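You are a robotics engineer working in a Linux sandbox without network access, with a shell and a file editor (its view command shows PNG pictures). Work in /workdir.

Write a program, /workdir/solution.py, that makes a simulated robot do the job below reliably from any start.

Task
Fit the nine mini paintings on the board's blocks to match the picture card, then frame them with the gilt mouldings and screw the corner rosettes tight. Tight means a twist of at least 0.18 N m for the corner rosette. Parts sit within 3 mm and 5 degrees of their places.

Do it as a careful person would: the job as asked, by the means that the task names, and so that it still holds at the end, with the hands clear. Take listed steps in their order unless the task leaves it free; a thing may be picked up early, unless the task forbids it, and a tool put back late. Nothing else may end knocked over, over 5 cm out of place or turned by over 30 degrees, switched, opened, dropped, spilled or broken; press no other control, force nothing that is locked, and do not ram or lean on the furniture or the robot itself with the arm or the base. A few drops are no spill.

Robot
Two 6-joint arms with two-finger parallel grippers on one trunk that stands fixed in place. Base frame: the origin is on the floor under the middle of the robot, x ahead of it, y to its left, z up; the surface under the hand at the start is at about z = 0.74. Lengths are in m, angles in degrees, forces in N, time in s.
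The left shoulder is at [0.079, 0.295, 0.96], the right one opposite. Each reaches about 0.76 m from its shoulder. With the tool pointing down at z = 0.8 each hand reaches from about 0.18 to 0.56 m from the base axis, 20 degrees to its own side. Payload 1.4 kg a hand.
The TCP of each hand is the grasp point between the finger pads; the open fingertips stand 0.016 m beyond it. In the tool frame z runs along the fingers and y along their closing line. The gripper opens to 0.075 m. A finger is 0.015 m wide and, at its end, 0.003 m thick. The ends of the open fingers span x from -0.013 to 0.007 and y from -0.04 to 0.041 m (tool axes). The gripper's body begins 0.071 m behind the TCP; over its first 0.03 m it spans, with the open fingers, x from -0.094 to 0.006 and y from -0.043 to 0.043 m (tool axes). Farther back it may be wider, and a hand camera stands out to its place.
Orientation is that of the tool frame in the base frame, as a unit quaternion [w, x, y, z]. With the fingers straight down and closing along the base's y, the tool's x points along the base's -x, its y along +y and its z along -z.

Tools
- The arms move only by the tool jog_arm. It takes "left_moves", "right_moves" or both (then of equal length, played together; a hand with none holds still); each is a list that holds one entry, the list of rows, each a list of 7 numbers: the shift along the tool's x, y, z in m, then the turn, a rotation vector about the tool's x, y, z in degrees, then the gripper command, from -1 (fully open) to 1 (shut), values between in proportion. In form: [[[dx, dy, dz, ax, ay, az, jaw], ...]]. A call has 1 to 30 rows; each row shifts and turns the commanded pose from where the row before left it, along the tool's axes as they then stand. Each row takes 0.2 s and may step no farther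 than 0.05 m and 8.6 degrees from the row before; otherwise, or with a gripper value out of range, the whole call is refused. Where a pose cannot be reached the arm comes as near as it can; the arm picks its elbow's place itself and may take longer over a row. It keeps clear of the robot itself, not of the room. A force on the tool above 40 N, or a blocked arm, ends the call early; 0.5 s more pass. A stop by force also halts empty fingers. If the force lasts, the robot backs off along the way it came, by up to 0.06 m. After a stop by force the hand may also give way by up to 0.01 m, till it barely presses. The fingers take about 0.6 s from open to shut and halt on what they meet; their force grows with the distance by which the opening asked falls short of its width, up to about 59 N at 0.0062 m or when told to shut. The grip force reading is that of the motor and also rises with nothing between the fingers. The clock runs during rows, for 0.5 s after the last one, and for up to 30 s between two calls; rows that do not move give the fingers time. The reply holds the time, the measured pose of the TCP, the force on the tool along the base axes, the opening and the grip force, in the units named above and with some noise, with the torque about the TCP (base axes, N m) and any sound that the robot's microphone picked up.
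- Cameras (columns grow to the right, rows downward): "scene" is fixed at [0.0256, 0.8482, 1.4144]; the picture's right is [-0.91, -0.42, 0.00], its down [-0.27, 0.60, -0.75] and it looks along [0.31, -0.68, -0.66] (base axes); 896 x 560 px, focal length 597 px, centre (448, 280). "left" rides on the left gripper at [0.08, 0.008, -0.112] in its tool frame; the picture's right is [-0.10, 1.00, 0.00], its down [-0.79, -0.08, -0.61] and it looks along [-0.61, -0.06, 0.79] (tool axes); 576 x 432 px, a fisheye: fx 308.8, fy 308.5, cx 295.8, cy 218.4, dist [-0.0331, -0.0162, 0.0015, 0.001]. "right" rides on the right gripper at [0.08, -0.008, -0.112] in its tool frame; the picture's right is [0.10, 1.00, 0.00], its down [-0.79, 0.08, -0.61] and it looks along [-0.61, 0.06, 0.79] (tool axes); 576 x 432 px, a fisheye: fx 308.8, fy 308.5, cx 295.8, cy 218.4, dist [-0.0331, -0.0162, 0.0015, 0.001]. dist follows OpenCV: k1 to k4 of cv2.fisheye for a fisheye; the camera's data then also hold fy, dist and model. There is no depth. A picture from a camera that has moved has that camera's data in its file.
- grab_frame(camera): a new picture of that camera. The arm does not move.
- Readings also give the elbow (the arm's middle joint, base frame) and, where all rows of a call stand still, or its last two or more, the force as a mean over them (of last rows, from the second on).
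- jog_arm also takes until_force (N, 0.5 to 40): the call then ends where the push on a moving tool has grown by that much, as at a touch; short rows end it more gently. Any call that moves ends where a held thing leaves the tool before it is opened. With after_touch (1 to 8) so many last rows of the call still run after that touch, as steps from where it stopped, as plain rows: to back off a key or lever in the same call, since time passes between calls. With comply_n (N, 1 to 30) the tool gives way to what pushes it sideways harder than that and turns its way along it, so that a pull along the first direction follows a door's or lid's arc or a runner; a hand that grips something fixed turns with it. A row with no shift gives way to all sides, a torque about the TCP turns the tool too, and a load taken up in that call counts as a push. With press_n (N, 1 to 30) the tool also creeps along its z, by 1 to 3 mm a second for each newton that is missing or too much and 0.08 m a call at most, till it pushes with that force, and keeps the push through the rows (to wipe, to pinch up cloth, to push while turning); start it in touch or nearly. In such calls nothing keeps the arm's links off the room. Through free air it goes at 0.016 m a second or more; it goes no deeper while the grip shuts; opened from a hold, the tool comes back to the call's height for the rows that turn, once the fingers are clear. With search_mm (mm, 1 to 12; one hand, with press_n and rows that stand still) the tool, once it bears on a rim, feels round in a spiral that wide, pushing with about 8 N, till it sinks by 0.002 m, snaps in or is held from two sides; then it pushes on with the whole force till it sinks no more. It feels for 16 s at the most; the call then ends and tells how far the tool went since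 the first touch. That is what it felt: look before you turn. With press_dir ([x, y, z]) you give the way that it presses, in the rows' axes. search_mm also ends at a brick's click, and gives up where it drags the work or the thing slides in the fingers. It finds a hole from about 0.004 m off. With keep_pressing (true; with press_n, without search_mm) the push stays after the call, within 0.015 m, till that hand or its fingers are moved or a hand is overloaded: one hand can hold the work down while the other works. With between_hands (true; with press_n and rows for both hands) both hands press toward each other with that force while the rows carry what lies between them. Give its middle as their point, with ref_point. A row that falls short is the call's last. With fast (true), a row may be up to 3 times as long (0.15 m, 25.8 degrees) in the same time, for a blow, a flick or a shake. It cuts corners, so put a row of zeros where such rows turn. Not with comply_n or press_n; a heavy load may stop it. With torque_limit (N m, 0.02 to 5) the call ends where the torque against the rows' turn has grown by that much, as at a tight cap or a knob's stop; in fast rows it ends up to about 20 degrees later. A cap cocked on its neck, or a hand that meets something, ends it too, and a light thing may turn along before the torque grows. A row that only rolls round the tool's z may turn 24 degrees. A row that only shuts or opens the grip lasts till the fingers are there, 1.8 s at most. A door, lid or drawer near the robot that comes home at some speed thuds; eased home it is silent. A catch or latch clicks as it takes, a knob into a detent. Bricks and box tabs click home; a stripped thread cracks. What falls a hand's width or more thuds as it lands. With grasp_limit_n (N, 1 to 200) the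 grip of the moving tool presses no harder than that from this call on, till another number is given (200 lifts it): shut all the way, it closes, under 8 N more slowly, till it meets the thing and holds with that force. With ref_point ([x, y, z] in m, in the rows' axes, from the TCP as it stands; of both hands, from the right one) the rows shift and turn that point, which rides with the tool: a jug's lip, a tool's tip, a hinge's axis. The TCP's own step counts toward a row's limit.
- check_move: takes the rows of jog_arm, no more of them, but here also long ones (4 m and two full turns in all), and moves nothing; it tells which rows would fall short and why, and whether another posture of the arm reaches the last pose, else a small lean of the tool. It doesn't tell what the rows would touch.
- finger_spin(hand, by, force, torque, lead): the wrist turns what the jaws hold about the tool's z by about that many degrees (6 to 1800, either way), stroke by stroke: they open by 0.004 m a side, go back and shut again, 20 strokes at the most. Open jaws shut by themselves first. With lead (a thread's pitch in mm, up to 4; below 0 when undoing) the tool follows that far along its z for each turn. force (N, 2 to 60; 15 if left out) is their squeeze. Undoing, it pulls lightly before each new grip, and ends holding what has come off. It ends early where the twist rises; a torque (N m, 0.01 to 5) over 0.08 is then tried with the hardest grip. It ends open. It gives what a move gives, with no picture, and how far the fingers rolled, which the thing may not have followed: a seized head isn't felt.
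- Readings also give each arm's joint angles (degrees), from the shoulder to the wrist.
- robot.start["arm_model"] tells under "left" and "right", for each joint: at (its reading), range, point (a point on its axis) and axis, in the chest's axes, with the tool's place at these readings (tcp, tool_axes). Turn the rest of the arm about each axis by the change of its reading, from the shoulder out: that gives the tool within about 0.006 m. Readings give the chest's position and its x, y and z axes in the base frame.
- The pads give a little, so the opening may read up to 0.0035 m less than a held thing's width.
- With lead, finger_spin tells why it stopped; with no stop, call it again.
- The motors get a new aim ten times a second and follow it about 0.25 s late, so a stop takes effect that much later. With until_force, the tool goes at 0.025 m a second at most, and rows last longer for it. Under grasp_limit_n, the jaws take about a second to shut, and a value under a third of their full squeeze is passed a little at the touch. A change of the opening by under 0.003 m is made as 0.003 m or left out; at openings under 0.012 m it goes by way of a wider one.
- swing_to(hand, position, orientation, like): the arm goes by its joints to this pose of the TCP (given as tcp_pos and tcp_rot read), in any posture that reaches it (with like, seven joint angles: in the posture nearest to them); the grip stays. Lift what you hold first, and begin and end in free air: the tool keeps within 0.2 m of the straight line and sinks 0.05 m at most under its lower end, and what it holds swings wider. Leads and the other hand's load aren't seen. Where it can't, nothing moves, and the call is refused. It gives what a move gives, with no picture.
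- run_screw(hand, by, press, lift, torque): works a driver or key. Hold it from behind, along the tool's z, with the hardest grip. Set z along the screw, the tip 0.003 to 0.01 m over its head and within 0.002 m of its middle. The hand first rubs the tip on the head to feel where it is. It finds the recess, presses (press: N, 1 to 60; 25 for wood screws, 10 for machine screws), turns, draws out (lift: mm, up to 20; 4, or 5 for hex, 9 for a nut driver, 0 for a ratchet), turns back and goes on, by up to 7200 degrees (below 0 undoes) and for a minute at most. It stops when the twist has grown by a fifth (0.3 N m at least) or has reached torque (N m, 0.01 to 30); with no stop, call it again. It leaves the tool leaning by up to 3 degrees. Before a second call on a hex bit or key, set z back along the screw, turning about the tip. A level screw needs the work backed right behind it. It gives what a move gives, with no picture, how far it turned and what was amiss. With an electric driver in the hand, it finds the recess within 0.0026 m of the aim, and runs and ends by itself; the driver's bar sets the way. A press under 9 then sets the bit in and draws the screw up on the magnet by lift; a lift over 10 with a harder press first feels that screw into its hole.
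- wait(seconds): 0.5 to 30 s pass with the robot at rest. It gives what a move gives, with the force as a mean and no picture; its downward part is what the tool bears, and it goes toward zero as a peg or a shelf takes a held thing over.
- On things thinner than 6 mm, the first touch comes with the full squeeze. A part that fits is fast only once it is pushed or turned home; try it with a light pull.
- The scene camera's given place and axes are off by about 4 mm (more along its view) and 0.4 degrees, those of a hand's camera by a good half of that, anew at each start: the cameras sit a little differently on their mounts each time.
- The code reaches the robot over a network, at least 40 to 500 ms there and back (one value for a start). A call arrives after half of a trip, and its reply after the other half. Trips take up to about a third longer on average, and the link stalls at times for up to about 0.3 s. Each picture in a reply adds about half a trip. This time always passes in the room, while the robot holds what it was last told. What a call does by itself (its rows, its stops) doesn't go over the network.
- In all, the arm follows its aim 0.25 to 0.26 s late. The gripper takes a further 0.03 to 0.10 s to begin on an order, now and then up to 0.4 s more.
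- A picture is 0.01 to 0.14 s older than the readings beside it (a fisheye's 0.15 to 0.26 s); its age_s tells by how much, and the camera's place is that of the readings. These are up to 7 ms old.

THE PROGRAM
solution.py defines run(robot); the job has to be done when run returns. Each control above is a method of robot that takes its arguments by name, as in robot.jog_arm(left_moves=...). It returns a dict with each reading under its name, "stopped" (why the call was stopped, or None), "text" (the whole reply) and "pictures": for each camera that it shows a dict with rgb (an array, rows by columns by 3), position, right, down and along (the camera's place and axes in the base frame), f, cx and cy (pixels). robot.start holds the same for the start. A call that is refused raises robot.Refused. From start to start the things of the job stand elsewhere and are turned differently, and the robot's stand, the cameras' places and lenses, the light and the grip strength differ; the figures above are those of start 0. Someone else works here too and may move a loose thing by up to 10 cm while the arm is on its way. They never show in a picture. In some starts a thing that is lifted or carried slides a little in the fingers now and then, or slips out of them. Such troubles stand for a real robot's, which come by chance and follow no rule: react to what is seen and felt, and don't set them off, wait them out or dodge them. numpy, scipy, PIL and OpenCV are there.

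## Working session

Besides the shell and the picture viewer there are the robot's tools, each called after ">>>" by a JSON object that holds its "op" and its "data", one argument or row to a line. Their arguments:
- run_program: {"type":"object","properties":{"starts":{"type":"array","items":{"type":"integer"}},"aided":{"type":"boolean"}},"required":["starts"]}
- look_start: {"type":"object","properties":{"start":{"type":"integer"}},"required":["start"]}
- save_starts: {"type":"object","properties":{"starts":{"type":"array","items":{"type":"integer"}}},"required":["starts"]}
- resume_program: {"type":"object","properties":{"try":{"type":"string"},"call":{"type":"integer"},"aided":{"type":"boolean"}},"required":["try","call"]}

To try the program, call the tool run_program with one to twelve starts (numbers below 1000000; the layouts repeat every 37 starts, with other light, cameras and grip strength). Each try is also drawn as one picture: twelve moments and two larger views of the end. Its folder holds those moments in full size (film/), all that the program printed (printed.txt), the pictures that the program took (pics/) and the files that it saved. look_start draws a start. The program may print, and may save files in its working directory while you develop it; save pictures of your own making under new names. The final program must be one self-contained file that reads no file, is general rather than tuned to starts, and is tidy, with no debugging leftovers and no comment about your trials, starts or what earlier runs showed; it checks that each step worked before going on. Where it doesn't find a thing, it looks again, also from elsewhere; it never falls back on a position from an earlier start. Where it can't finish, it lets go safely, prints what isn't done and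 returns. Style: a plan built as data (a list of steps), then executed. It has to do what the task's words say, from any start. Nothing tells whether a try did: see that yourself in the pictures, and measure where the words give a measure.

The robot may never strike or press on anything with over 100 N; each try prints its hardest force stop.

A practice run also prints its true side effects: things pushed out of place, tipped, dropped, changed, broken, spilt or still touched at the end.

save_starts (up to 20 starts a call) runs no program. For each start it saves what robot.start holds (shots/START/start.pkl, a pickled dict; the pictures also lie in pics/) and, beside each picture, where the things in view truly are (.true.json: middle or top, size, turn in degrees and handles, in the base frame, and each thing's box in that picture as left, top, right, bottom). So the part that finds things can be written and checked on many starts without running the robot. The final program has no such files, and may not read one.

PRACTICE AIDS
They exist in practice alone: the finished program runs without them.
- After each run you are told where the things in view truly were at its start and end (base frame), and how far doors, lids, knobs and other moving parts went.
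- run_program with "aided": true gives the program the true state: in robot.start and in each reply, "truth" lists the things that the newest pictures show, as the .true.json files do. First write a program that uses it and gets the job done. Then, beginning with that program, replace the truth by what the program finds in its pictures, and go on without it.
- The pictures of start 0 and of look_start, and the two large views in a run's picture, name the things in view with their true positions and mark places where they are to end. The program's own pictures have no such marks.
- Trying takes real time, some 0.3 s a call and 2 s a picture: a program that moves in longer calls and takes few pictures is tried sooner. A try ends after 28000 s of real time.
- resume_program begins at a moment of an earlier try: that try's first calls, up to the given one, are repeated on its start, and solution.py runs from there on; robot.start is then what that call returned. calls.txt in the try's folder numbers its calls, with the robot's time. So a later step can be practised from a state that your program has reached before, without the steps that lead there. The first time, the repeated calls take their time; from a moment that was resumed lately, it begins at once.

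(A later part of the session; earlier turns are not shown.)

```bash
cd /workdir; cat src/a_geometry.py src/b_arm.py
```

```text
"""Fits nine mini paintings on a board as a picture card shows them, frames them with four
mouldings and screws four rosettes tight.

The hand cameras find all things by their known shapes, and views of the board calibrate the arms.
The job is a list of steps (see make_plan); each step looks again, acts and checks its result.
Lengths are in metres and angles in radians; a pose is a 4 x 4 matrix.
"""
from contextlib import suppress
from dataclasses import dataclass, replace
from functools import cached_property, partial
from itertools import groupby, product

import cv2
import numpy as np
from numpy.linalg import inv, norm
from scipy.optimize import least_squares
from scipy.spatial.transform import Rotation

MM = 0.001
DEG = np.pi / 180
QUARTER = np.pi / 2
X, Y, Z = range(3)
TABLE = 0.74


class Setback(Exception):
    """Something did not go as planned; the step may be tried again."""


# ---------------------------------------------------------------------------------------- poses

def shift(x=0.0, y=0.0, z=0.0):
    offset = np.stack(np.broadcast_arrays(x, y, z), -1)
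    pose = np.tile(np.eye(4), offset.shape[:-1] + (1, 1))
    pose[..., :3, 3] = offset
    return pose


def turn(axis, angle):
    pose = np.tile(np.eye(4), np.shape(angle) + (1, 1))
    i, j = (axis + 1) % 3, (axis + 2) % 3
    pose[..., i, i] = pose[..., j, j] = np.cos(angle)
    pose[..., j, i] = np.sin(angle)
    pose[..., i, j] = -np.sin(angle)
    return pose


def upright(x, y, z, yaw):
    return shift(x, y, z) @ turn(Z, yaw)


def stance(x, y, z, heading, tilt):
    """A hand's pose: its heading, and its tilt back toward its camera, in degrees."""
    return upright(x, y, z, np.multiply(heading, DEG)) @ turn(Y, np.multiply(tilt, -DEG))


def motion(step):
    """The pose that a shift and a rotation vector (six numbers) stand for."""
    pose = shift(*step[:3])
    pose[:3, :3] = Rotation.from_rotvec(step[3:]).as_matrix()
    return pose


def step_of(pose):
    """The inverse of motion."""
    return np.concatenate([pose[..., :3, 3], Rotation.from_matrix(pose[..., :3, :3]).as_rotvec()], -1)


def place_of(pose):
    return pose[..., :3, 3]


def yaw_of(pose):
    return np.arctan2(pose[..., 1, 0], pose[..., 0, 0])


def lean_of(pose):
    return np.arccos(np.clip(pose[..., 2, 2], -1, 1))


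def levelled(pose):
    return upright(*place_of(pose), yaw_of(pose))


def miss(pose, place):
    """How far a pose is from a place: sideways and upward, and by which angle."""
    step = step_of(inv(place) @ pose)
    return norm(step[:2]), step[2], norm(step[3:])


def apply(pose, points):
    return np.asarray(points) @ np.swapaxes(pose[..., :3, :3], -1, -2) + (
        place_of(pose) if pose.ndim == 2 else place_of(pose)[..., None, :])


def wrap(angle, period=2 * np.pi):
    return (angle + period / 2) % period - period / 2


def unit(vectors):
    return vectors / (norm(vectors, axis=-1, keepdims=True) + 1e-12)


def rigid(axes, place):
    """The pose with the given place whose axes come nearest to the given columns."""
    left, _, right = np.linalg.svd(axes)
    pose = shift(*place)
    pose[:3, :3] = left @ right
    return pose
# ----------------------------------------------------------------------------------------- arms
# A hand's frame lies between the ends of the fingers: z runs up the fingers, y along their
# closing line and x away from the hand's camera.

SHOULDER_OUT, UPPER_ARM, FOREARM_OUT, FOREARM, WRIST = 0.02, 0.264, -0.06, 0.245, 0.074
KINK = np.arctan2(-FOREARM_OUT, FOREARM)
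WRIST_TO_TCP = shift(0.044, 0, 0.1664)
TCP_TO_HAND = shift(0.0025, 0, 0.016) @ turn(Y, np.pi)
JOINT_LOW = np.array([-100, -85, 20, -84, -84, -114]) * DEG
JOINT_HIGH = np.array([100, 114, 168, 84, 84, 114]) * DEG
BACKLASH = np.array([0.145, 0.058, 0.056, 0.02, 0.07, 0.048]) * DEG
FRICTION_LAG = np.array([0.08, 0.64, 0.32, 0.12, 0.2, 0.17]) * DEG + BACKLASH
STEADY_ELBOW = 35 * DEG
FULLY_OPEN = 0.075
# How far off a calibration may be: six joints, the base's place and lean, the camera's mount.
CALIBRATION_SPREAD = np.array([3 * DEG] * 6 + [6 * MM] * 3 + [0.5 * DEG] * 2 + [1.5 * MM] * 3 + [0.3 * DEG] * 3)


def camera_pose(picture):
    return rigid(np.array([picture[axis] for axis in ("right", "down", "along")]).T, picture["position"])


class Arm:
    """One arm: its calibrated kinematics, and moves that make up for the friction of its joints."""

    def __init__(self, robot, name):
        self.robot, self.name = robot, name
        self.side = 1 if name == "left" else -1
        self.base = shift(0.06, 0.3 * self.side, 0.96)
        self.calibration, self.frame = np.zeros(len(CALIBRATION_SPREAD)), np.eye(4)
        self.joints, self.sag = np.zeros(6), np.zeros(6)
        self.read(robot.start)
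        self.aim = self.motors
        self.given_mount = inv(self.tcp_at(self.motors) @ TCP_TO_HAND) @ camera_pose(robot.start["pictures"][name])
        self.opening = FULLY_OPEN
        self.fingertips = self.held = self.load = None

    def tcp_at(self, joints):
        """Where the motors put the TCP at these joint angles."""
        q = np.moveaxis(joints, -1, 0)
        return (self.base @ turn(Z, q[0]) @ shift(SHOULDER_OUT) @ turn(Y, q[1]) @ shift(z=UPPER_ARM)
                @ turn(Y, q[2]) @ shift(FOREARM_OUT, 0, FOREARM) @ turn(Y, q[3]) @ shift(z=WRIST)
                @ turn(X, q[4]) @ turn(Z, q[5]) @ WRIST_TO_TCP)

    def base_error(self):
        return self.frame @ self.base @ motion(np.append(self.calibration[6:11], 0)) @ inv(self.base)

    def hand_at(self, joints):
        """Where the hand truly is at these joint readings."""
        return self.base_error() @ self.tcp_at(joints + self.calibration[:6]) @ TCP_TO_HAND

    def mount(self):
        return shift(*self.calibration[11:14]) @ self.given_mount @ motion(np.r_[0, 0, 0, self.calibration[14:]])

    def solve(self, hand, limit=JOINT_LOW[2] - KINK):
        """Joint readings for hand poses, and how much reach is to spare (below 0: it falls short)."""
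        wrist = inv(self.base_error() @ self.base) @ hand @ inv(WRIST_TO_TCP @ TCP_TO_HAND)
        x, y, z = np.moveaxis(place_of(wrist), -1, 0)
        swing = np.arctan2(y, x)
        axes = turn(Z, -swing) @ wrist
        pitch = np.arctan2(axes[..., 0, 2], axes[..., 2, 2]) % (2 * np.pi)
        sway = -np.arcsin(np.clip(axes[..., 1, 2], -1, 1))
        roll = np.arctan2(axes[..., 1, 0], axes[..., 1, 1])
        out = np.hypot(x, y) - SHOULDER_OUT - WRIST * np.sin(pitch)
        up = z - WRIST * np.cos(pitch)
        lower = np.hypot(FOREARM_OUT, FOREARM)
        longest = UPPER_ARM ** 2 + lower ** 2 + 2 * UPPER_ARM * lower * np.cos(limit)
        spare = np.sqrt(np.maximum(longest - up ** 2, 0)) - out
        out = out + np.minimum(spare, 0)
        bend = np.arccos(np.clip((out ** 2 + up ** 2 - UPPER_ARM ** 2 - lower ** 2) / (2 * UPPER_ARM * lower), -1, 1))
        shoulder = np.arctan2(out, up) - np.arctan2(lower * np.sin(bend), UPPER_ARM + lower * np.cos(bend))
        joints = np.stack([swing, shoulder, bend + KINK, pitch - shoulder - bend - KINK, sway, roll], -1)
        return joints - self.calibration[:6], spare

    def reaches(self, hand, margin=0.0):
        """Whether the hand can take these poses, with some length and angle to spare."""
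        joints, spare = self.solve(hand)
        room = np.minimum(joints - JOINT_LOW, JOINT_HIGH - joints)[..., [0, 1, 3, 4, 5]].min(-1)
        return (spare >= margin) & (room >= margin * 5) & (joints[..., 2] <= JOINT_HIGH[2])

    def meets_body(self, hands, points):
        """Whether these points of the hand come too near the robot's platform or the arm's own column."""
        nominal = self.tcp_at(self.solve(hands)[0]) @ TCP_TO_HAND
        x, y, z = np.moveaxis(np.concatenate([apply(nominal, points), apply(hands, points) + (0.01, 0, 0.01)], -2), -1, 0)
        return ((x < 0.176) & (abs(y) < 0.46) & (z < 0.875) | (np.hypot(x - 0.06, abs(y) - 0.3) < 0.085)).any(-1)

    def read(self, reply):
        """Takes in a reply; the TCP's reading refines the coarser joint readings."""
        self.posture = list(reply[self.name + "_joint angles"])
        angles, sign = np.array(self.posture) * DEG, -self.side
        joints = np.array([sign * angles[0], angles[1], angles[3], angles[4],
                           sign * (angles[5] - QUARTER), sign * angles[6]])
        w, *xyz = reply[self.name + "_tcp_rot"]
        tcp = rigid(Rotation.from_quat([*xyz, w]).as_matrix(), reply[self.name + "_tcp_pos"])
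        errors = step_of(inv(tcp) @ self.tcp_at(joints + np.vstack([np.zeros(6), np.eye(6) * 1e-5])))
        errors /= [0.1 * MM] * 3 + [0.06 * DEG] * 3
        slopes = np.vstack([(errors[1:] - errors[0]).T / 1e-5, np.eye(6) / (0.04 * DEG)])
        self.set_motors(joints - np.linalg.lstsq(slopes, np.append(errors[0], np.zeros(6)), rcond=None)[0])
        self.gap = reply[self.name + "_gripper_width"]
        self.force = np.array(reply[self.name + "_wrist_force"])
        self.torque = np.array(reply[self.name + "_ft_torque"])

    def read_camera(self, picture):
        """Takes in the camera's place that comes with a picture: it is newer than the last reply."""
        hand = self.base_error() @ camera_pose(picture) @ inv(self.given_mount)
        self.set_motors(self.solve(hand, limit=0)[0] + self.calibration[:6])

    def set_motors(self, angles):
        """The joints trail their motors by the play in their gears."""
        self.motors, self.joints = angles, np.clip(self.joints, angles - BACKLASH, angles + BACKLASH)

    @property
    def hand(self):
        return self.hand_at(self.joints)

    def pause(self, seconds):
        self.read(self.robot.wait(seconds=seconds))

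    def send(self, aims, **options):
        """Plays joint aims as rows of jog_arm. Returns why it stopped early, or None."""
        jaw = float(np.clip(1 - 2 * self.opening / FULLY_OPEN, -1, 1))
        for first in range(0, len(aims), 30):
            chunk = np.vstack([self.aim, aims[first:first + 30]])
            tcps = self.tcp_at(chunk)
            steps = step_of(inv(tcps[:-1]) @ tcps[1:]) / ([1] * 3 + [DEG] * 3)
            fast = norm(steps[:, :3], axis=1).max() > 0.049 or norm(steps[:, 3:], axis=1).max() > 8.5
            reply = self.robot.jog_arm(**{self.name + "_moves": [[[*row, jaw] for row in steps.tolist()]]},
                                       **options, **({"fast": True} if fast else {}))
            self.read(reply)
            stopped = reply["stopped"] or next((key for key in reply if "out of reach" in key), None)
            self.aim = chunk[-1]
            if stopped:
                self.pause(0.5)
                self.aim = self.motors
                return stopped
        return None

    def follow(self, path, rest=1, free=True, **options):
        """Follows joint angles; each aim leads its joint by the lag that friction and weight cause.
        In free air, the lag that remains corrects the guess of what the weight does."""
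        path = np.vstack([self.joints, path])
        way = np.clip((self.aim - self.joints - self.sag) / FRICTION_LAG, -1, 1)
        aims = []
        for before, joints in zip(path, path[1:]):
            way = np.clip(way + (joints - before) / (0.05 * DEG), -1, 1)
            aims.append(np.clip(joints + self.sag + way * FRICTION_LAG, JOINT_LOW - 3 * DEG, JOINT_HIGH + 3 * DEG))
            if free:
                self.joints = np.clip(self.joints, joints - 0.5 * DEG, joints + 0.5 * DEG)
        stopped = self.send(np.array(aims + aims[-1:] * rest), **options)
        if stopped:
            raise Setback(stopped)
        if free and self.joints[2] > STEADY_ELBOW:
            lag = self.aim - self.joints
            moved = (self.joints - path[0]) * way > 0.05 * DEG
            sag = np.where(moved, (self.sag + lag - way * FRICTION_LAG) / 2, self.sag)
            self.sag = np.clip(np.clip(sag, lag - 1.3 * FRICTION_LAG, lag + 1.3 * FRICTION_LAG), -2 * DEG, 2 * DEG)

    def route(self, waypoints, stride=0.045, start=None):
        """Joint angles along straight lines through hand poses; the roll keeps within its range."""
        path = [self.joints if start is None else self.solve(start)[0]]
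        for goal in waypoints:
            joints = np.array([path[-1], self.solve(goal)[0]])
            ends = self.hand_at(joints)
            angles = Rotation.from_matrix(ends[:, :3, :3]).as_euler("ZYX")
            angles[:, 0] = joints[:, 0] - joints[:, 5] + wrap(angles[:, 0] - joints[:, 0] + joints[:, 5])
            count = 1 + int(max(norm(np.diff(place_of(ends), axis=0)) / stride, norm(np.diff(angles, axis=0)) / (15 * DEG)))
            yaw, pitch, roll = np.linspace(*angles, count + 1)[1:].T
            poses = upright(*np.linspace(*place_of(ends), count + 1)[1:].T, yaw) @ turn(Y, pitch) @ turn(X, roll)
            path.extend(np.clip(self.solve(poses)[0], JOINT_LOW - DEG, JOINT_HIGH + DEG))
        return np.array(path[1:])

    def go(self, *waypoints, stride=0.045, **options):
        self.follow(self.route(waypoints, stride), **options)

    def settle(self, goal, within, tries=3):
        """Corrects small errors until the fingertips are at the goal, within a distance or one for each axis."""
        for _ in range(tries):
            error = step_of(inv(goal) @ self.hand)
            if norm(error[:3] / within) < 1 and norm(error[3:]) < np.max(within) * 20:
                break
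            self.go(goal)

    def grip(self, opening, **options):
        self.opening = opening
        self.send(np.array([self.aim] * 2), **options)

    def reset_aim(self):
        """Sets the aim outright: a stop or a tool of the robot moves it by an unknown amount."""
        aim = self.joints + self.sag
        tcp = self.tcp_at(aim)
        *xyz, w = Rotation.from_matrix(tcp[:3, :3]).as_quat().tolist()
        with suppress(self.robot.Refused):
            self.read(self.robot.swing_to(hand=self.name, position=place_of(tcp).tolist(), orientation=[w, *xyz], like=self.posture))
            self.aim = aim
```

```bash
cd /workdir; cat src/c_shapes.py src/d_vision.py
```

```text
# --------------------------------------------------------------------------------------- shapes
# Each thing's frame lies under its middle, with z up. A shape is a list of upright prisms.

BLUE, WOOD, DARK, BLOCK = (105, 135, 165), (175, 120, 70), (62, 52, 45), (225, 165, 100)
GOLD, RED, WHITE, GREY = (165, 120, 42), (150, 30, 35), (225, 215, 195), (130, 135, 140)
BOARD_HALF, BOARD_TOP, MAT_HALF, MAT_TOP = 0.127, 0.012, 0.1025, 0.0159
BLOCK_HALF, BLOCK_TOP, BLOCK_PITCH = 0.0144, 0.0228, 0.066
STUD_OUT, STUD_TOP = 0.1147, 0.0335
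TILE_HALF, TILE_PITCH = 0.027, 0.071
CELLS = list(product((1, 0, -1), repeat=2))


@dataclass
class Prism:
    """An outline (counter-clockwise) between two heights, in a colour on a ground. Without a ground the
    colour is a picture, and the edges may show as any step of colour. A dark side shows its upper
    edge as well as its lower one. Heights, ground and darkness may be given side by side."""
    outline: np.ndarray
    bottom: object
    top: object
    colour: object
    ground: object
    spacing: float = 4 * MM
    dark_sides: object = False

    @cached_property
    def rim(self):
        """Points along the outline, the outward direction at each, and the number of its side."""
        points, outward, sides = [], [], []
        for side, (start, end) in enumerate(zip(self.outline, np.roll(self.outline, -1, 0))):
            count = max(1, round(norm(end - start) / self.spacing))
            inset = (count > 4) * np.linspace(0.3, -0.3, count)
            points.extend(start + (end - start) * ((np.arange(count) + 0.5 + inset) / count)[:, None])
            outward.extend([unit(end - start) @ [[0, -1, 0], [1, 0, 0]]] * count)
            sides.extend([side] * count)
        return np.array(points), np.array(outward), np.array(sides)

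    @cached_property
    def hull(self):
        points = np.vstack([self.outline, self.rim[0][::3]])
        return np.vstack([np.c_[points, np.full(len(points), z)] for z in (np.min(self.bottom), np.max(self.top))])

    def covers(self, points, margin=0.0):
        """Whether these points (x, y) lie within the outline, widened by a margin."""
        outward = unit(np.roll(self.outline, -1, 0) - self.outline) @ [[0, -1], [1, 0]]
        return (points @ outward.T < (self.outline * outward).sum(1) + margin).all(-1)

    def moved(self, pose):
        return replace(self, outline=self.outline @ pose[:2, :2].T + pose[:2, 3],
                       bottom=np.add(self.bottom, pose[2, 3]), top=np.add(self.top, pose[2, 3]))


def box(half_x, half_y=None, x=0.0, y=0.0):
    return np.array([(1, 1), (-1, 1), (-1, -1), (1, -1)]) * (half_x, half_y or half_x) + (x, y)


def disc(radius, sides):
    angles = np.arange(sides) * 2 * np.pi / sides
    return np.c_[np.cos(angles), np.sin(angles)] * radius


def painting_shape(art):
    return [Prism(box(0.0251), 0, 0.012, art, None, 2 * MM, True)]


BOARD = [Prism(box(BOARD_HALF), 0.003, BOARD_TOP, WOOD, BLUE, 7 * MM),
         Prism(box(MAT_HALF), 0.0128, MAT_TOP, DARK, WOOD, 6 * MM),
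         *(Prism(box(BLOCK_HALF, None, i * BLOCK_PITCH, j * BLOCK_PITCH), BLOCK_TOP, BLOCK_TOP, BLOCK, DARK)
           for i, j in CELLS)]
STUDS = [Prism(box(0.007, None, x, y), BOARD_TOP, STUD_TOP, GREY, WOOD) for x, y in box(STUD_OUT)]
MOULDING_SHAPE = [Prism(np.array([(126.5, 11.9), (-126.5, 11.9), (-102.7, -11.9), (102.7, -11.9)]) * MM,
                        0, (0.013, 0.0125, 0.012, 0.0125), GOLD, BLUE, 3 * MM, (False, True, False, True))]
LAID_MOULDING = [replace(MOULDING_SHAPE[0], bottom=(-0.009, 0, MAT_TOP - BOARD_TOP, 0), ground=(BLUE, GOLD, DARK, GOLD))]
OUTER_EDGE, INNER_EDGE = ([replace(LAID_MOULDING[0], ground=ground)] for ground in ((BLUE, GOLD, GOLD, GOLD), (GOLD, GOLD, DARK, GOLD)))
ROSETTE_SHAPE = [Prism(disc(0.016, 48), 0, 0.0093, GOLD, BLUE), Prism(disc(0.0049, 16), 0.0116, 0.012, RED, GOLD)]
SET_ROSETTE = [replace(ROSETTE_SHAPE[0], ground=GOLD)]
GEM = [replace(ROSETTE_SHAPE[1], outline=disc(0.0049, 32))]
CARD = [Prism(box(0.1365), 0, 0, GOLD, WHITE, 10 * MM), Prism(box(0.1106), 0, 0, DARK, GOLD, 8 * MM),
        *(Prism(box(TILE_HALF, None, i * TILE_PITCH, j * TILE_PITCH), 0, 0, GREY, DARK, 8 * MM) for i, j in CELLS)]
CARD_SHEET = np.c_[box(0.215, 0.154, 0.06), np.zeros(4)]
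CARD_STAND = turn(X, 60 * DEG) @ shift(0, 0.153)
FINGERTIP = np.array([(0, 38.0), (7, 35.7), (12, 42.7), (0, 40.5)]) * MM
FINGERTIPS = [Prism(outline, 0, 0, (45, 42, 40), GREY, 0.7 * MM) for outline in (FINGERTIP, FINGERTIP[::-1] * (1, -1))]
FINGERTIP_PLANE = shift(-0.0035) @ turn(Y, -QUARTER)


@dataclass(eq=False)
class Kind:
    """A kind of part: its width between the fingers, how far above its foot the fingertips hold it,
    the hand's greatest tilt when fitting it, how the hand may stand to it (degrees) and where along it,
    and its turns that look different."""
    name: str
    width: float
    depth: float
    most_tilt: float
    headings: tuple
    offsets: tuple = (0,)
    yaws: tuple = (0,)

    @cached_property
    def grips(self):
        """The heading, offset and tilt of each grasp."""
        return np.array(list(product(self.headings, self.offsets, TILTS))).T

    @cached_property
    def grasps(self):
        """The hand's pose on the part in each grasp."""
        heading, offset, tilt = self.grips
        return turn(Z, heading * DEG) @ stance(offset, 0, self.depth + PINCH, 0, tilt) @ shift(z=-PINCH)


TILTS = (-25, -15, 0, 10, 20, 30, 40, 47)
PINCH = 3 * MM
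PAINTING = Kind("painting", 0.05, 3 * MM, 20, (0, 90, 180, 270), yaws=tuple(range(0, 360, 15)))
MOULDING = Kind("moulding", 0.024, 7 * MM, 30, (0, 180), (-0.055, 0, 0.055), tuple(range(0, 180, 4)))
ROSETTE = Kind("rosette", 0.032, 2.5 * MM, 10, (0,))
NUDGE = replace(MOULDING, width=0, depth=3 * MM)
MIDDLE_BLOCK = replace(PAINTING, name="board", width=2 * BLOCK_HALF, depth=MAT_TOP + 2 * MM)
MIDDLE_PAINTING = replace(PAINTING, name="board", depth=MAT_TOP + 4 * MM)

# Where the parts belong, in the board's frame; the top of the card's picture points away from the robot.
PAINTING_PLACES = [upright(row * BLOCK_PITCH, column * BLOCK_PITCH, MAT_TOP, -QUARTER) for row, column in CELLS]
MOULDING_PLACES = [turn(Z, quarters * QUARTER) @ shift(0, STUD_OUT, BOARD_TOP) for quarters in (3, 0, 2, 1)]
ROSETTE_PLACES = [shift(x, y, STUD_TOP) for x, y in box(STUD_OUT)]
SUNK, SEATED = -1.5 * MM, -8 * MM  # a rosette's height over its place when on its stud, and when screwed home


def finger_points(gap, side):
    """Points whose hull hides as much of a hand camera's picture as one finger does."""
    return np.array([(-0.0035, 0, 0), (0.0035, 0, 0), (-0.0035, 0.003, 0), (0.0035, 0.003, 0), (-0.003, 0.02, 0.055),
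                     (0.004, 0, 0.072), (0.004, 0.033, 0.071), (0.06, 0, 0.072), (0.06, 0.025, 0.072)]
                    ) * (1, side, 1) + (0, side * gap / 2, 0)


def palm_points(gap):
    half = max(0.045, gap / 2 + 0.022)
    return np.array(list(product((0.004, 0.096), (-half, half), (0.072, 0.125))))


def hand_cloud(gap):
    """Points all over the fingers, the gripper's body and the camera, in the hand's frame."""
    tip = np.array([(-3.5, 0, 0), (3.5, 0, 0), (-3.5, 3, 0), (3.5, 3, 0)]) * MM
    root = np.array([(4, 0, 72), (60, 0, 72), (-3, 28, 72), (75, 25, 72)]) * MM
    finger = np.vstack([tip + (root - tip) * share for share in (0, 0.07, 0.15, 0.25, 0.4, 0.6, 0.8, 1)]) + (0, gap / 2, 0)
    body = list(product((0.004, 0.05, 0.096), (-0.06, 0, 0.06), (0.072, 0.1, 0.125)))
    camera = np.vstack([np.eye(3), -np.eye(3)]) * 0.016 + (-0.0775, 0, 0.128)
    return np.vstack([finger, finger * (1, -1, 1), body, camera, [(-0.03, 0, 0.125), (0.13, 0, 0.2)]])
# --------------------------------------------------------------------------------------- vision

OPPONENT = np.array([(0.2, 0.2, 0.2), (0.7, 0, -0.7), (-0.6, 1.2, -0.6)], np.float32).T


@dataclass
class Fit:
    """A pose found in a picture, its covariance, and the number and share of edges that bear it out."""
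    pose: np.ndarray
    covariance: np.ndarray
    count: int
    support: float


class View:
    """One picture of a hand camera, with the arm's state at that moment."""

    def __init__(self, arm, picture):
        self.arm, self.joints, self.lens = arm, arm.joints.copy(), picture
        self.rgb = cv2.GaussianBlur(picture["rgb"].astype(np.float32), (0, 0), 0.6)
        rows, columns = np.indices(self.rgb.shape[:2])
        self.clear = (np.hypot((columns - picture["cx"]) / picture["f"], (rows - picture["cy"]) / picture["fy"]) < 0.93
                      ).astype(np.uint8)
        for points in (finger_points(arm.gap, 1), finger_points(arm.gap, -1), palm_points(arm.gap)):
            self.clear = self.without([apply(self.hand, points)])

    @property
    def hand(self):
        return self.arm.hand_at(self.joints)

    @property
    def camera(self):
        return self.hand @ self.arm.mount()

    def pixels(self, points):
        x, y, z = np.moveaxis(apply(inv(self.camera), points), -1, 0)
        off_axis = np.hypot(x, y) + 1e-12
        angle = np.minimum(np.arctan2(off_axis, z), 1.4)
        scale = angle * np.polyval([*self.lens["dist"][::-1], 1], angle ** 2) / off_axis
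        return np.stack([self.lens["f"] * x * scale + self.lens["cx"], self.lens["fy"] * y * scale + self.lens["cy"]], -1)

    def without(self, bodies):
        """The mask of usable pixels, less those that the hulls of these sets of points cover."""
        clear = self.clear.copy()
        for points in bodies:
            corners = points[cv2.convexHull(self.pixels(points).astype(np.float32), returnPoints=False)[:, 0]]
            border = np.linspace(corners, np.roll(corners, -1, 0), 8, axis=1).reshape(-1, 3)
            border = np.round(self.pixels(border)).astype(np.int32)
            cv2.polylines(cv2.fillPoly(clear, [border], 0), [border], True, 0, 5)
        return clear

    def shows(self, points, hands=None):
        """Whether these points are in plain sight, or would be with the hand in other poses."""
        pixels = self.pixels(points if hands is None else apply(self.hand @ inv(hands), points))
        return sample(self.clear, pixels.reshape(-1, len(points), 2)).reshape(pixels.shape[:-1]) > 0

    def steepness(self, pose):
        """The sine of the angle at which the camera looks down on a place."""
        return unit(place_of(self.camera) - place_of(pose))[2]

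    def flatten(self, plane, half, grain, clear=None):
        """The picture as it falls on a plane (columns along its x, rows along its y), and where it is usable."""
        steps = [np.arange(-round(h / grain), round(h / grain) + 1) * grain for h in np.broadcast_to(half, 2)]
        x, y = np.meshgrid(*steps)
        pixels = self.pixels(apply(plane, np.stack([x, y, 0 * x], -1)))
        return sample(self.rgb, pixels), sample(self.clear if clear is None else clear, pixels).astype(np.float32)


def sample(image, pixels):
    return cv2.remap(image, pixels.astype(np.float32), None, cv2.INTER_LINEAR)


def contrasts(rgb, usable, width):
    """Local colour contrast: it hardly depends on exposure, colour cast or shade."""
    def mean(sigma):
        return cv2.GaussianBlur(logs, (0, 0), sigma) / (cv2.GaussianBlur(usable, (0, 0), sigma)[..., None] + 1e-4)
    logs = np.log(rgb + 8) @ OPPONENT * usable[..., None]
    contrast = 5 * (mean(0.6) - mean(width))
    return contrast / np.sqrt(1 + (contrast ** 2).sum(-1, keepdims=True)) * usable[..., None]


class Pattern:
    """What a thing looks like from above, for finding it roughly anywhere on a plane."""

    def __init__(self, shape, grain, width):
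        self.outline, self.grain, self.width = shape[0].outline, grain, width
        self.reach = int(norm(shape[0].outline, axis=1).max() / grain + 2 * width)
        size = 8 * self.reach + 1
        rgb, self.footprint = np.full((size, size, 3), shape[0].ground or BLUE, np.float32), np.zeros((size, size), np.float32)
        for prism in shape:
            corners = np.round(prism.outline / grain * 4).astype(np.int32) + 4 * self.reach
            cv2.fillPoly(self.footprint, [corners], 1)
            if prism.ground:
                cv2.fillPoly(rgb, [corners], prism.colour)
            else:
                warp = cv2.getAffineTransform(np.float32(box(0.5, None, 0.5, 0.5)[:3] * (len(prism.colour) - 1)), np.float32(corners[:3]))
                cv2.warpAffine(prism.colour, warp, (size, size), rgb, borderMode=cv2.BORDER_TRANSPARENT)
        rgb = cv2.GaussianBlur(rgb, (0, 0), 1.5)[::4, ::4]
        self.footprint = cv2.dilate(self.footprint[::4, ::4], np.ones((2 * int(width) + 1,) * 2))
        self.contrasts = contrasts(rgb, np.ones_like(self.footprint), width) * self.footprint[..., None]

    def turned(self, yaw):
        warp = cv2.getRotationMatrix2D((self.reach, self.reach), -yaw / DEG, 1)
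        return [cv2.warpAffine(layer, warp, self.footprint.shape) for layer in (self.contrasts, self.footprint)]


def search(view, patterns, plane, half, yaws, most=1, clear=None):
    """The best matches of each pattern on a plane: (score up to 1, pattern's index, pose on the plane)."""
    grain, reach = patterns[0].grain, patterns[0].reach
    seen = contrasts(*view.flatten(plane, np.add(half, reach * grain), grain, clear), patterns[0].width)
    scores = np.zeros((len(patterns), len(yaws), seen.shape[0] - 2 * reach, seen.shape[1] - 2 * reach), np.float32)
    for k, yaw in enumerate(yaws):
        turned = [pattern.turned(yaw) for pattern in patterns]
        energy = cv2.matchTemplate((seen ** 2).sum(-1), turned[0][1], cv2.TM_CCORR)
        for index, (wanted, _) in enumerate(turned):
            scores[index, k] = 2 * cv2.matchTemplate(seen, wanted, cv2.TM_CCORR) / (energy + (wanted ** 2).sum())
    matches = []
    for index, score in enumerate(scores):
        best = score.max(0)
        for _ in range(most):
            row, column = np.unravel_index(best.argmax(), best.shape)
            x, y = (np.array([column, row]) - np.array(best.shape[::-1]) // 2) * grain
            pose = upright(x, y, 0, yaws[score[:, row, column].argmax()])
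            matches.append((float(best[row, column]), index, plane @ pose))
            taken = 1.8 * patterns[index].outline @ pose[:2, :2].T / grain + (column, row)
            cv2.fillPoly(best, [np.round(taken).astype(np.int32)], -1)
    return sorted(matches, key=lambda match: -match[0])


def visible_edges(shape, eye):
    """Edge points that an eye sees, their outward directions and the colour steps across them (0: any)."""
    edges = []
    for index, prism in enumerate(shape):
        points, outward, sides = prism.rim
        bottoms, tops, dark = (np.broadcast_to(value, len(prism.outline))[sides] for value in (prism.bottom, prism.top, prism.dark_sides))
        facing = ((eye[:2] - points) * outward[:, :2]).sum(1) > 0
        steps, shown = 0 * outward, sides >= 0
        if prism.ground:
            change = np.log(np.broadcast_to(np.add(prism.ground, 8), (len(prism.outline), 3))[sides] / np.add(prism.colour, 8))
            steps, shown = change - 0.7 * change.mean(1, keepdims=True), change.any(1)
            steps /= (steps * change).sum(1, keepdims=True) + 1e-9
        for heights, chosen in ((np.where(facing, bottoms, tops), shown), (tops, shown & facing & dark)):
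            edges.append(np.c_[points, heights, outward, steps, [index] * len(points)][chosen])
    edges = np.vstack(edges)
    for index, prism in enumerate(shape):
        below = np.flatnonzero((edges[:, 2] < np.min(prism.top) - 0.5 * MM) & (edges[:, 9] != index) & np.less(prism.bottom, prism.top).all())
        points = edges[below, :3]
        through = points + (eye - points) * ((np.min(prism.top) - points[:, 2:]) / (eye[2] - points[:, 2:]))
        edges = np.delete(edges, below[prism.covers(np.linspace(points, through, 4)[1:, :, :2], 1.5 * MM).any(0)], 0)
    return np.split(edges[:, :9], 3, axis=1)


class Probes:
    """The picture along short lines across the edges of a shape at a supposed pose."""

    def __init__(self, view, shape, pose, clear, length):
        points, outward, steps = visible_edges(shape, apply(inv(pose), place_of(view.camera)))
        pixels = view.pixels(apply(pose, points))
        along, out = (view.pixels(apply(pose, points + 1e-4 * way)) - pixels for way in (np.cross((0, 0, 1), outward), outward))
        across = unit(along[:, ::-1] * (1, -1))
        across *= np.sign((across * out).sum(1))[:, None]
        self.tolerance = np.hypot(1, 0.5 * MM * (across * out).sum(1) / 1e-4)
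        self.offsets = np.arange(-length, length + 0.25, 0.5)
        lines = pixels[:, None] + across[:, None] * np.arange(-length - 2, length + 2.25, 0.5)[:, None]
        colours, usable = sample(view.rgb, lines) + 8, sample(clear, lines)
        usable = usable[:, 2:-6] * usable[:, 6:-2]
        self.slopes = np.stack([((view.pixels(apply(pose @ motion(1e-6 * way), points)) - pixels) * across).sum(1) / 1e-6
                                for way in np.eye(6)], 1)
        change = np.log(colours[:, 8:] / colours[:, :-8])
        signed = steps.any(1)[:, None]
        strength = np.where(signed, 2 * (change * steps[:, None]).sum(-1), 5 * norm(change @ OPPONENT, axis=-1) - 0.2)
        self.strength = np.tanh(np.maximum(strength, 0)) * usable
        self.rise = colours[:, 6:-2] - colours[:, 2:-6]
        self.weights = np.where(signed[..., None], steps[:, None], change @ OPPONENT @ OPPONENT.T) / (colours[:, 8:] + colours[:, :-8])
        self.usable = usable[:, len(self.offsets) // 2] > 0

    def score(self, steps):
        """How well the edges would agree with the picture after each of these small motions."""
        index = np.clip(np.round(2 * (steps @ self.slopes.T - self.offsets[0])), 0, len(self.offsets) - 1).astype(int)
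        return self.strength[np.arange(len(self.slopes)), index].sum(1)

    def nearest(self, window):
        """The offset of the edge nearest to each line's middle, in pixels, and its strength."""
        lines = np.arange(len(self.slopes))
        peak = (self.strength * np.exp(-(self.offsets / window) ** 2 / 2)).argmax(1)
        rise = np.maximum((self.rise * self.weights[lines, peak][:, None]).sum(-1), 0) ** 2
        offset = self.offsets[peak]
        for _ in range(4):
            near = rise * np.exp(-((self.offsets - offset[:, None]) / 1.5) ** 2 / 2) + 1e-12
            offset = near @ self.offsets / near.sum(1)
        return offset, self.strength[lines, peak] * self.usable


def fit(view, shape, guess, spread, clear=None):
    """Fits the edges of a lying shape to a picture. Spread says how far off the guess may be:
    sideways, in height (which moves a thing along the line of sight), in lean and in yaw."""
    basis = np.diag(np.array(spread)[[0, 0, 1, 2, 2, 3]])
    sight = unit(apply(inv(guess), place_of(view.camera)))
    basis[:3, 2] = sight / max(sight[2], 0.5) * spread[1]
    return fit_within(view, shape, guess, basis, view.clear if clear is None else clear)


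def fit_held(view, shape, load, slide, swing):
    """Fits a shape that the fingers hold: it may have slid along their faces and swung about their closing line."""
    pitch = np.arctan2(load[0, 2], load[2, 2])
    heading = np.round(yaw_of(turn(Y, -pitch) @ load) / QUARTER) * QUARTER
    load = shift(load[0, 3], 0, load[2, 3]) @ turn(Y, pitch) @ turn(Z, heading)
    pinch = inv(load) @ shift(z=PINCH)
    axes = pinch[:3, :3]
    basis = np.block([[axes, np.cross(place_of(pinch), axes.T).T], [0 * axes, axes]])
    return fit_within(view, shape, view.hand @ load, basis * (slide, 0.4 * MM, 0.6 * slide, 0.4 * DEG, swing, 0.4 * DEG), view.clear)


def fit_within(view, shape, guess, basis, clear):
    """Fits a shape's edges to a picture; the basis holds the likely errors of the guess as its columns."""
    prior = inv(basis @ basis.T)
    probes, step = Probes(view, shape, guess, clear, 20), np.zeros(6)
    if probes.usable.sum() < 8:
        return Fit(guess, inv(prior), 0, 0.0)
    draws = np.vstack([np.random.default_rng(0).normal(size=(400, 6)), np.kron(np.linspace(-2, 2, 16)[:, None], np.eye(6))])
    for scale in (1, 1, 0.6, 0.4, 0.25, 0.15):
        steps = np.vstack([step, step + scale * draws @ basis.T])
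        step = steps[(probes.score(steps) - 0.01 * probes.usable.sum() * ((steps @ prior) * steps).sum(1)).argmax()]
        draws = np.roll(draws, 1, axis=1)
    pose = guess @ motion(step)
    for window in (4, 3, 2, 1.5, 1.5, 1.5):
        probes = Probes(view, shape, pose, clear, 8)
        offset, strength = probes.nearest(window)
        drift, step = step_of(inv(guess) @ pose), np.zeros(6)
        for _ in range(3):
            weights = strength ** 2 / (1 + ((offset - probes.slopes @ step) / (0.4 * window)) ** 2) ** 2
            covariance = inv(probes.slopes.T * weights @ probes.slopes + prior)
            step = covariance @ (probes.slopes.T * weights @ offset - prior @ drift)
        pose = pose @ motion(step)
    count = int(((abs(offset - probes.slopes @ step) < probes.tolerance) & (strength > 0.4)).sum())
    return Fit(pose, covariance, count, count / max(probes.usable.sum(), 1))


def likeness(view, pose, arts):
    """How like each artwork (rows) a painting's face is, turned by each number of quarters (columns)."""
    def features(rgb):
        logs = cv2.GaussianBlur(np.log(rgb[3:-3, 3:-3] + 8) @ OPPONENT, (0, 0), 1.2)[seen]
        return unit((logs - logs.mean(0)).ravel())
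    face, usable = view.flatten(pose @ shift(z=0.012), 0.025, 0.05 / (len(arts[0]) - 1))
    seen = usable[3:-3, 3:-3] > 0
    if seen.mean() < 0.6:
        return np.zeros((len(arts), 4))
    return np.array([[features(np.rot90(art, -quarters)) for quarters in range(4)] for art in arts]) @ features(face)
```

```bash
cd /workdir; cat src/e_calibration.py src/f_scene.py
```

```text
# ---------------------------------------------------------------------------------- calibration

def find_fingertips(views):
    """Where the open hand lies in its camera's frame, from the brightest pixels of several pictures."""
    view = View(views[0].arm, dict(views[0].lens, rgb=np.max([view.lens["rgb"] for view in views], 0)))
    found = fit(view, FINGERTIPS, view.hand @ FINGERTIP_PLANE, (2.5 * MM, 1.2 * MM, 0.1 * DEG, 0.1 * DEG), 1 + 0 * view.clear)
    return place_of(inv(view.camera) @ found.pose @ inv(FINGERTIP_PLANE)) if found.support > 0.55 else None


def sight_bare_board(view, guess):
    """The fit of the empty board near a guess, or None."""
    found = fit(view, BOARD, guess, (5 * MM, 12 * MM, 3 * DEG, 3 * DEG))
    found = fit(view, BOARD, found.pose, (2 * MM, 8 * MM, 3 * DEG, 2 * DEG))
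    return found if found.count > 150 and found.support > 0.7 else None


def search_bare_board(views):
    """The board's rough place on which most views agree, and those views with their fits."""
    pattern, sightings = Pattern(BOARD, 3 * MM, 4), []
    for view in views:
        match = search(view, [pattern], shift(0.45, 0, TABLE + MAT_TOP), (0.27, 0.3), np.arange(-45, 45, 5) * DEG)[0]
        found = sight_bare_board(view, match[2] @ shift(z=-MAT_TOP))
        if found:
            sightings.append((view, found))
    if not sightings:
        raise Setback("the board is not in sight")
    places = np.array([place_of(found.pose) for _, found in sightings])
    agree = norm(places[:, None] - places, axis=2) < 0.05
    best = (agree @ [found.count for _, found in sightings] + 1e-3 * np.array([found.count for _, found in sightings])).argmax()
    board = upright(*places[best, :2], TABLE, wrap(yaw_of(sightings[best][1].pose), QUARTER))
    for _, found in sightings:
        found.pose = found.pose @ turn(Z, QUARTER * np.round((yaw_of(board) - yaw_of(found.pose)) / QUARTER))
    return board, [sighting for sighting, agrees in zip(sightings, agree[best]) if agrees]


def calibrate(arm, sightings, board, leeway=0.1):
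    """Fits an arm's calibration to sightings of the board, which may lie elsewhere by some leeway.
    Returns the board's pose and how many of the sightings it bears out."""
    joints = np.array([view.joints for view, _ in sightings])
    seen = np.array([inv(view.camera) @ found.pose for view, found in sightings])
    scatter = np.diag([0.7 * MM] * 3 + [0.15 * DEG] * 3) ** 2
    weights = inv(np.linalg.cholesky([found.covariance + scatter for _, found in sightings]))

    def pose_of(values):
        return board @ upright(values[0], values[1], 0, values[2])

    def misses(values):
        arm.calibration = values[3:] * CALIBRATION_SPREAD
        return step_of(inv(arm.hand_at(joints) @ arm.mount() @ seen) @ pose_of(values))

    def errors(values):
        return np.concatenate([(weights @ misses(values)[..., None]).ravel(), values[:3] / leeway, values[3:],
                               [] if arm.fingertips is None else apply(arm.mount(), arm.fingertips) / (0.1 * MM)])

    start = np.r_[0, 0, 0, arm.calibration / CALIBRATION_SPREAD]
    values = least_squares(errors, start, loss="soft_l1", f_scale=2, x_scale="jac", ftol=1e-4, max_nfev=40).x
    return pose_of(values), int((norm(misses(values)[:, :3], axis=1) < 5 * MM).sum())


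def recalibrate(arm, views, board, leeway=0.1):
    """Sights the board in all views where the present calibration expects it, and calibrates anew."""
    sightings = [(view, sight_bare_board(view, board)) for view in views]
    sightings = [(view, found) for view, found in sightings if found]
    return calibrate(arm, sightings, board, leeway) if sightings else (board, 0)
# ---------------------------------------------------------------------------------------- scene

GRAIN = 2 * MM
GRID_X, GRID_Y = np.meshgrid(np.arange(550) * GRAIN, np.arange(-450, 451) * GRAIN)


@dataclass(eq=False)
class Part:
    """A part, its pose while it lies at a known spot, and where it was last known to be.
    Once it is fitted, its place is the pose in the board's frame where it belongs."""
    kind: Kind
    shape: list
    pose: np.ndarray = None
    last_known: np.ndarray = None
    place: np.ndarray = None
    checked: bool = False
    tight: bool = False

    @property
    def hull(self):
        return apply(self.pose, self.shape[0].hull)

    @property
    def looks(self):
        return self.shape if self.place is None else {MOULDING: LAID_MOULDING, ROSETTE: SET_ROSETTE}.get(self.kind, self.shape)

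    @cached_property
    def pattern(self):
        return Pattern(self.shape, 2 * MM if self.kind is ROSETTE else 2.5 * MM, 3)

    def lose(self, near=None):
        self.last_known, self.pose, self.place = self.pose if near is None else near, None, None
        self.checked = self.tight = False


def cells_of(points):
    """The columns and rows of the scene's maps at which points lie."""
    cells = np.round(points[..., :2] / GRAIN).astype(np.int32) + np.int32([0, len(GRID_X) // 2])
    return np.clip(cells, 0, np.int32(GRID_X.shape[::-1]) - 1)


def at(chart, points):
    cells = cells_of(points)
    return chart[cells[..., 1], cells[..., 0]]


def blank():
    return np.zeros(GRID_X.shape, np.float32)


def paint(chart, points, value):
    return cv2.fillConvexPoly(chart, cv2.convexHull(cells_of(points)), float(value))


def widened(chart, by):
    size = 2 * round(by / GRAIN) + 1
    return cv2.dilate(chart, cv2.getStructuringElement(cv2.MORPH_ELLIPSE, (size, size)))


def search_card(view):
    """The rough pose of the framed picture on the card."""
    pattern = Pattern(CARD, 4 * MM, 3)
    planes = [upright(x, 0, TABLE, yaw * DEG - QUARTER) @ CARD_STAND for x in np.arange(0.5, 0.9, 0.025) for yaw in (-9, 0, 9)]
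    return max((search(view, [pattern], plane, (0.45, 0.02), [0])[0] for plane in planes), key=lambda match: match[0])[2]


def sight_card(view, guess):
    """The pose of the framed picture on the card near a guess, or None."""
    found = fit(view, CARD, guess, (6 * MM, 12 * MM, 4 * DEG, 2 * DEG))
    found = fit(view, CARD, found.pose, (3 * MM, 8 * MM, 2 * DEG, 1 * DEG))
    return found.pose if found.count > 200 and found.support > 0.8 else None


def read_artworks(views, card):
    """The card's nine artworks, each from the nearest view that shows it whole."""
    sightings, arts = [(view, sight_card(view, card)) for view in views], []
    for row, column in CELLS:
        tiles = [(view, pose @ shift(-column * TILE_PITCH, row * TILE_PITCH)) for view, pose in sightings if pose is not None]
        tiles.sort(key=lambda tile: norm(place_of(tile[0].camera) - place_of(tile[1])))
        faces = [view.flatten(tile, TILE_HALF, TILE_HALF / 20) for view, tile in tiles]
        arts += [rgb for rgb, usable in faces if usable.mean() > 0.98][:1]
    return arts


def shows_gem(view, pose):
    """Whether a rosette's red middle is seen."""
    gem, rim = (sample(view.rgb, view.pixels(apply(pose, np.c_[disc(radius, 12), [height] * 12]))[None])[0] + 8
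                for radius, height in ((2.5 * MM, 0.012), (0.011, 0.0095)))
    return np.median(gem[:, 0] / gem[:, 1]) > 1.4 * np.median(rim[:, 0] / rim[:, 1])


class Scene:
    """What is known of the table: where the card, the board and the parts are."""

    def __init__(self):
        self.board = self.board_home = None
        self.paintings, self.parts = [], []
        self.off_table = blank()
        self.card_relief = np.float32(np.clip((GRID_X - 0.54) * np.tan(60 * DEG), 0, 0.29))  # until the card is found

    def loose(self, kind=None):
        return [part for part in self.parts if part.place is None and kind in (None, part.kind)]

    def strays(self):
        """The loose parts that lie on the board."""
        return [part for part in self.loose() if part.pose is not None and self.over_board(part.pose)]

    def fitted(self, kind=None):
        return [part for part in self.parts if part.place is not None and kind in (None, part.kind)]

    def is_complete(self):
        return not self.loose() and all(part.tight for part in self.fitted(ROSETTE))

    def rosettes_on(self, moulding):
        return [part for part in self.fitted(ROSETTE) if miss(part.place, moulding.place)[0] < 0.15]

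    def place_near(self, part):
        """The free place that a loose part has all but reached, or None."""
        places = {MOULDING: MOULDING_PLACES, ROSETTE: ROSETTE_PLACES}.get(part.kind) or [PAINTING_PLACES[self.paintings.index(part)]]
        for place in places:
            aside, above, angle = miss(part.pose, self.board @ place)
            if not self.part_at(place) and aside < 8 * MM and above < 5 * MM and (part.kind is ROSETTE or angle < 6 * DEG):
                return place
        return None

    def doubt_all(self):
        for part in self.parts:
            part.checked = False

    def part_at(self, place):
        return next((part for part in self.parts if part.place is place), None)

    def set_card(self, card):
        foot = levelled(card @ shift(0, -0.154))
        across, behind, _ = np.moveaxis(apply(inv(foot), np.dstack([GRID_X, GRID_Y, 0 * GRID_X])), -1, 0)
        self.card_relief = np.float32(np.clip((behind + 0.008) * np.tan(60 * DEG), 0, 0.29) * (abs(across - 0.06) < 0.23))

    def set_board(self, board):
        """Takes in a new pose of the board; what lies on it has gone along."""
        for part in self.parts:
            if part.pose is not None and self.over_board(part.pose):
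                part.pose = board @ inv(self.board) @ part.pose
        self.board = board

    def over_board(self, pose):
        return bool(BOARD[0].covers(place_of(inv(self.board) @ pose)[:2], 5 * MM))

    def set_table(self, views):
        """Finds the table's top: the patch around the board that has the colour next to the board."""
        blueness, count = blank(), blank()
        for view in views:
            pixels = view.pixels(np.dstack([GRID_X, GRID_Y, TABLE + 0 * GRID_X]))
            eye = place_of(view.camera)
            weight = sample(view.clear, pixels) * (np.hypot(GRID_X - eye[0], GRID_Y - eye[1]) < 0.6)
            blueness += weight * (np.log(sample(view.rgb, pixels) + 8) @ np.float32([-1, 0, 1]))
            count += weight
        blueness /= count + 1e-6
        board = paint(blank(), apply(self.board, BOARD[0].hull), 1)
        usual = np.median(blueness[(widened(board, 0.06) > widened(board, 0.02)) & (count > 0)])
        blue = cv2.morphologyEx(np.uint8((blueness > usual - 0.18) & (count > 0)), cv2.MORPH_OPEN, np.ones((9, 9)))
        _, patches = cv2.connectedComponents(blue | np.uint8(widened(board, 0.03)))
        top = np.argwhere((patches == at(patches, place_of(self.board))) & (blue > 0))[:, ::-1]
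        self.off_table = cv2.fillConvexPoly(blank() + 1, cv2.convexHull(top.astype(np.int32)), 0)

    def relief(self, without=None):
        """A map of how high things stand over the table."""
        bodies = [] if self.board is None else [apply(self.board, prism.hull) for prism in BOARD + STUDS]
        bodies += [part.hull for part in self.parts if part is not without and part.pose is not None]
        heights = blank()
        for points in sorted(bodies, key=lambda points: points[:, 2].max()):
            paint(heights, points, points[:, 2].max() - TABLE)
        return np.maximum(heights, self.card_relief)

    def unhidden(self, view, without=None):
        """The usable pixels of a view, less those that the other loose parts and the hand's load cover."""
        hulls = [part.hull for part in self.loose() if part is not without and part.pose is not None]
        if view.arm.held not in (None, without):
            hulls.append(apply(view.hand @ view.arm.load, view.arm.held.shape[0].hull))
        return view.without(hulls)

    def shape_of(self, parts):
        """Some fitted parts as one shape, in the board's frame."""
        return [prism.moved(levelled(inv(self.board) @ part.pose)) for part in parts for prism in part.looks]

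    def sight_board(self, view, spread=3 * MM, guess=None):
        """Measures the board anew in a view. Returns whether that worked."""
        clear, shape, guess = self.unhidden(view), BOARD + self.shape_of(self.fitted()), self.board if guess is None else guess
        guess = upright(*place_of(guess)[:2], TABLE, yaw_of(guess))
        found = fit(view, shape, guess, (spread, 2 * MM, 0.4 * DEG, spread * 5), clear)
        found = fit(view, shape, found.pose, (1.5 * MM, 2 * MM, 0.4 * DEG, 0.5 * DEG), clear)
        good = found.count >= 60 and found.support > 0.6
        if good:
            self.set_board(found.pose)
        return good

    def search_board(self, view):
        """Searches a view for the board around its last place. Returns whether it was found."""
        pattern = Pattern(BOARD + self.shape_of(self.fitted()), 3 * MM, 4)
        score, _, pose = search(view, [pattern], self.board @ shift(z=BLOCK_TOP), (0.14, 0.14), np.arange(-40, 41, 4) * DEG)[0]
        return score > 0.25 and self.sight_board(view, 5 * MM, pose @ shift(z=-BLOCK_TOP))

    def sight(self, view, part, guess, spread=5 * MM, height=1.5 * MM, lean=0.3 * DEG):
        """Measures a part near a guess. Returns its fit if the picture bears it out, else None."""
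        clear = self.unhidden(view, part)
        twist = 1e-4 if part.kind is ROSETTE else spread / norm(part.shape[0].outline[0])
        rough = fit(view, part.shape, guess, (spread, height, lean, twist), clear).pose
        found = max((fit(view, part.shape, rough @ shift(along), (1.5 * MM, height, lean, min(twist, 1 * DEG)), clear)
                     for along in ((0, -6 * MM, 6 * MM) if part.kind is MOULDING else (0,))), key=lambda found: found.count)
        if found.count < 30 or found.support < 0.65 or part.kind is ROSETTE and not shows_gem(view, found.pose):
            return None
        return found

    def sits(self, view, part):
        """Whether a view shows a fitted painting on its block, or a rosette far enough down its stud."""
        place = self.board @ part.place
        if part.kind is PAINTING:
            found = self.sight(view, part, place, 2 * MM, 2 * MM, 1.5 * DEG)
            good = found and self.recognise(view, found) is part and np.less(miss(found.pose, place), (2.2 * MM, 2.5 * MM, 3 * DEG)).all()
        else:
            spread = np.diag([1 * MM, 1 * MM, 4 * MM, 1e-3, 1e-3, 1e-3])
            found = fit_within(view, GEM, place @ shift(z=-5 * MM), spread, view.clear)
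            aside, above, _ = miss(found.pose, place)
            good = found.support > 0.65 and shows_gem(view, found.pose) and aside < 2.5 * MM and above < (SEATED + 3 * MM if part.tight else 0)
        if good:
            part.pose = found.pose
        return bool(good)

    def gaps(self, view, part):
        """How far outward of its place each end of a laid moulding lies, or None. It goes by
        the paintings and by the edge that the moulding turns away from the camera."""
        clear = view.without([rosette.hull for rosette in self.fitted(ROSETTE)])
        board = fit(view, self.shape_of(self.fitted(PAINTING)), self.board, (1.5 * MM, 1.5 * MM, 0.3 * DEG, 0.5 * DEG), clear).pose
        place = board @ part.place
        edge = INNER_EDGE if place_of(inv(place) @ view.camera)[Y] > 0 else OUTER_EDGE
        found = fit(view, edge, place, (3 * MM, 1e-5, 1e-5, 1.2 * DEG), clear)
        if found.count < 35 or found.support < 0.7:
            return None
        part.pose = self.board @ inv(board) @ found.pose
        return apply(inv(place) @ found.pose, [(-0.1, 0, 0), (0.1, 0, 0)])[:, Y]

    def recognise(self, view, found):
        """Which painting a fit shows, or None. It turns the fit upright."""
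        scores = likeness(view, found.pose, [painting.shape[0].colour for painting in self.paintings])
        index, quarters = np.unravel_index(scores.argmax(), scores.shape)
        found.pose = found.pose @ turn(Z, quarters * QUARTER)
        return self.paintings[index] if scores.max() > 0.6 else None

    def identify(self, view, part, guess, height, lean):
        """Like sight, but it also makes sure which painting it is, and which way round a part lies."""
        turns = {PAINTING: range(0, 90, 15), MOULDING: (0, 180), ROSETTE: (0,)}[part.kind]
        fits = [self.sight(view, part, guess @ turn(Z, angle * DEG), 4 * MM, height, lean) for angle in turns]
        found = max(filter(None, fits), key=lambda found: found.count, default=None)
        if found and part.kind is PAINTING:
            return found if self.recognise(view, found) is part else None
        if found and part.kind is MOULDING:
            ends = apply(found.pose, [(x, y, 0.006) for x in (-0.115, 0.115) for y in (-0.008, 0.008)])
            return found if view.shows(ends).reshape(2, 2).all(1).any() else None
        return found

    def search_parts(self, views, parts, anyhow=False):
        """Searches views for parts that lie flat on the table, or anyhow on top of something."""
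        level, height, lean = (TABLE + 0.015, 8 * MM, 8 * DEG) if anyhow else (TABLE, 1.5 * MM, 0.3 * DEG)
        for kind, least in product((PAINTING, MOULDING, ROSETTE), (0.55, 0.3)):
            for view in views:
                wanted = [part for part in parts if part.kind is kind and part.pose is None]
                models = wanted if kind is PAINTING else wanted[:1]
                middle = place_of(view.camera) - 0.5 * (view.camera[2, 3] - TABLE) * view.hand[:3, 2] / view.hand[2, 2]
                matches = search(view, [model.pattern for model in models], shift(*middle[:2], level + 0.01), (0.26, 0.26),
                                 np.multiply(kind.yaws, DEG), 1 if kind is PAINTING else 6, self.unhidden(view)) if models else []
                for score, index, pose in matches:
                    part = wanted[index] if kind is PAINTING else next((part for part in wanted if part.pose is None), None)
                    if part and score > least and not self.taken(pose, kind) and (anyhow or not self.over_board(pose)):
                        found = self.identify(view, part, pose @ shift(z=-0.01), height, lean)
                        if found and not self.taken(found.pose, kind):
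                            part.pose = found.pose
                            self.refine(views, part, height, lean)

    def review(self, view):
        """Measures the board and the loose parts that should be in plain sight, and searches for those that are gone."""
        if view.shows(place_of(self.board)[None]).all() and view.steepness(self.board) > 0.5:
            self.sight_board(view, 6 * MM)
        for part in self.loose():
            if part.pose is not None and view.shows(part.hull).all() and view.steepness(part.pose) > 0.5:
                found = self.sight(view, part, part.pose, 4 * MM, 2 * MM, 1 * DEG)
                if found:
                    part.pose = found.pose
                else:
                    part.lose()
        for anyhow in (False, True):
            self.search_parts([view], self.loose(), anyhow)

    def refine(self, views, part, height, lean):
        """Measures a part again in the view that shows it best."""
        def worth(view):
            return view.shows(part.hull).mean() ** 3 * view.steepness(part.pose) / norm(place_of(view.camera) - place_of(part.pose))
        found = self.identify(max(views, key=worth), part, part.pose, height, lean)
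        if found:
            part.pose = found.pose

    def taken(self, pose, kind):
        """Whether the card, another loose part or a fitted part of this kind is at this spot."""
        return at(self.card_relief, place_of(pose)) > 0.02 or any(
            part.shape[0].covers(place_of(inv(part.pose) @ pose)[:2], 4 * MM)
            for part in self.parts if part.pose is not None and (part.place is None or part.kind is kind))
```

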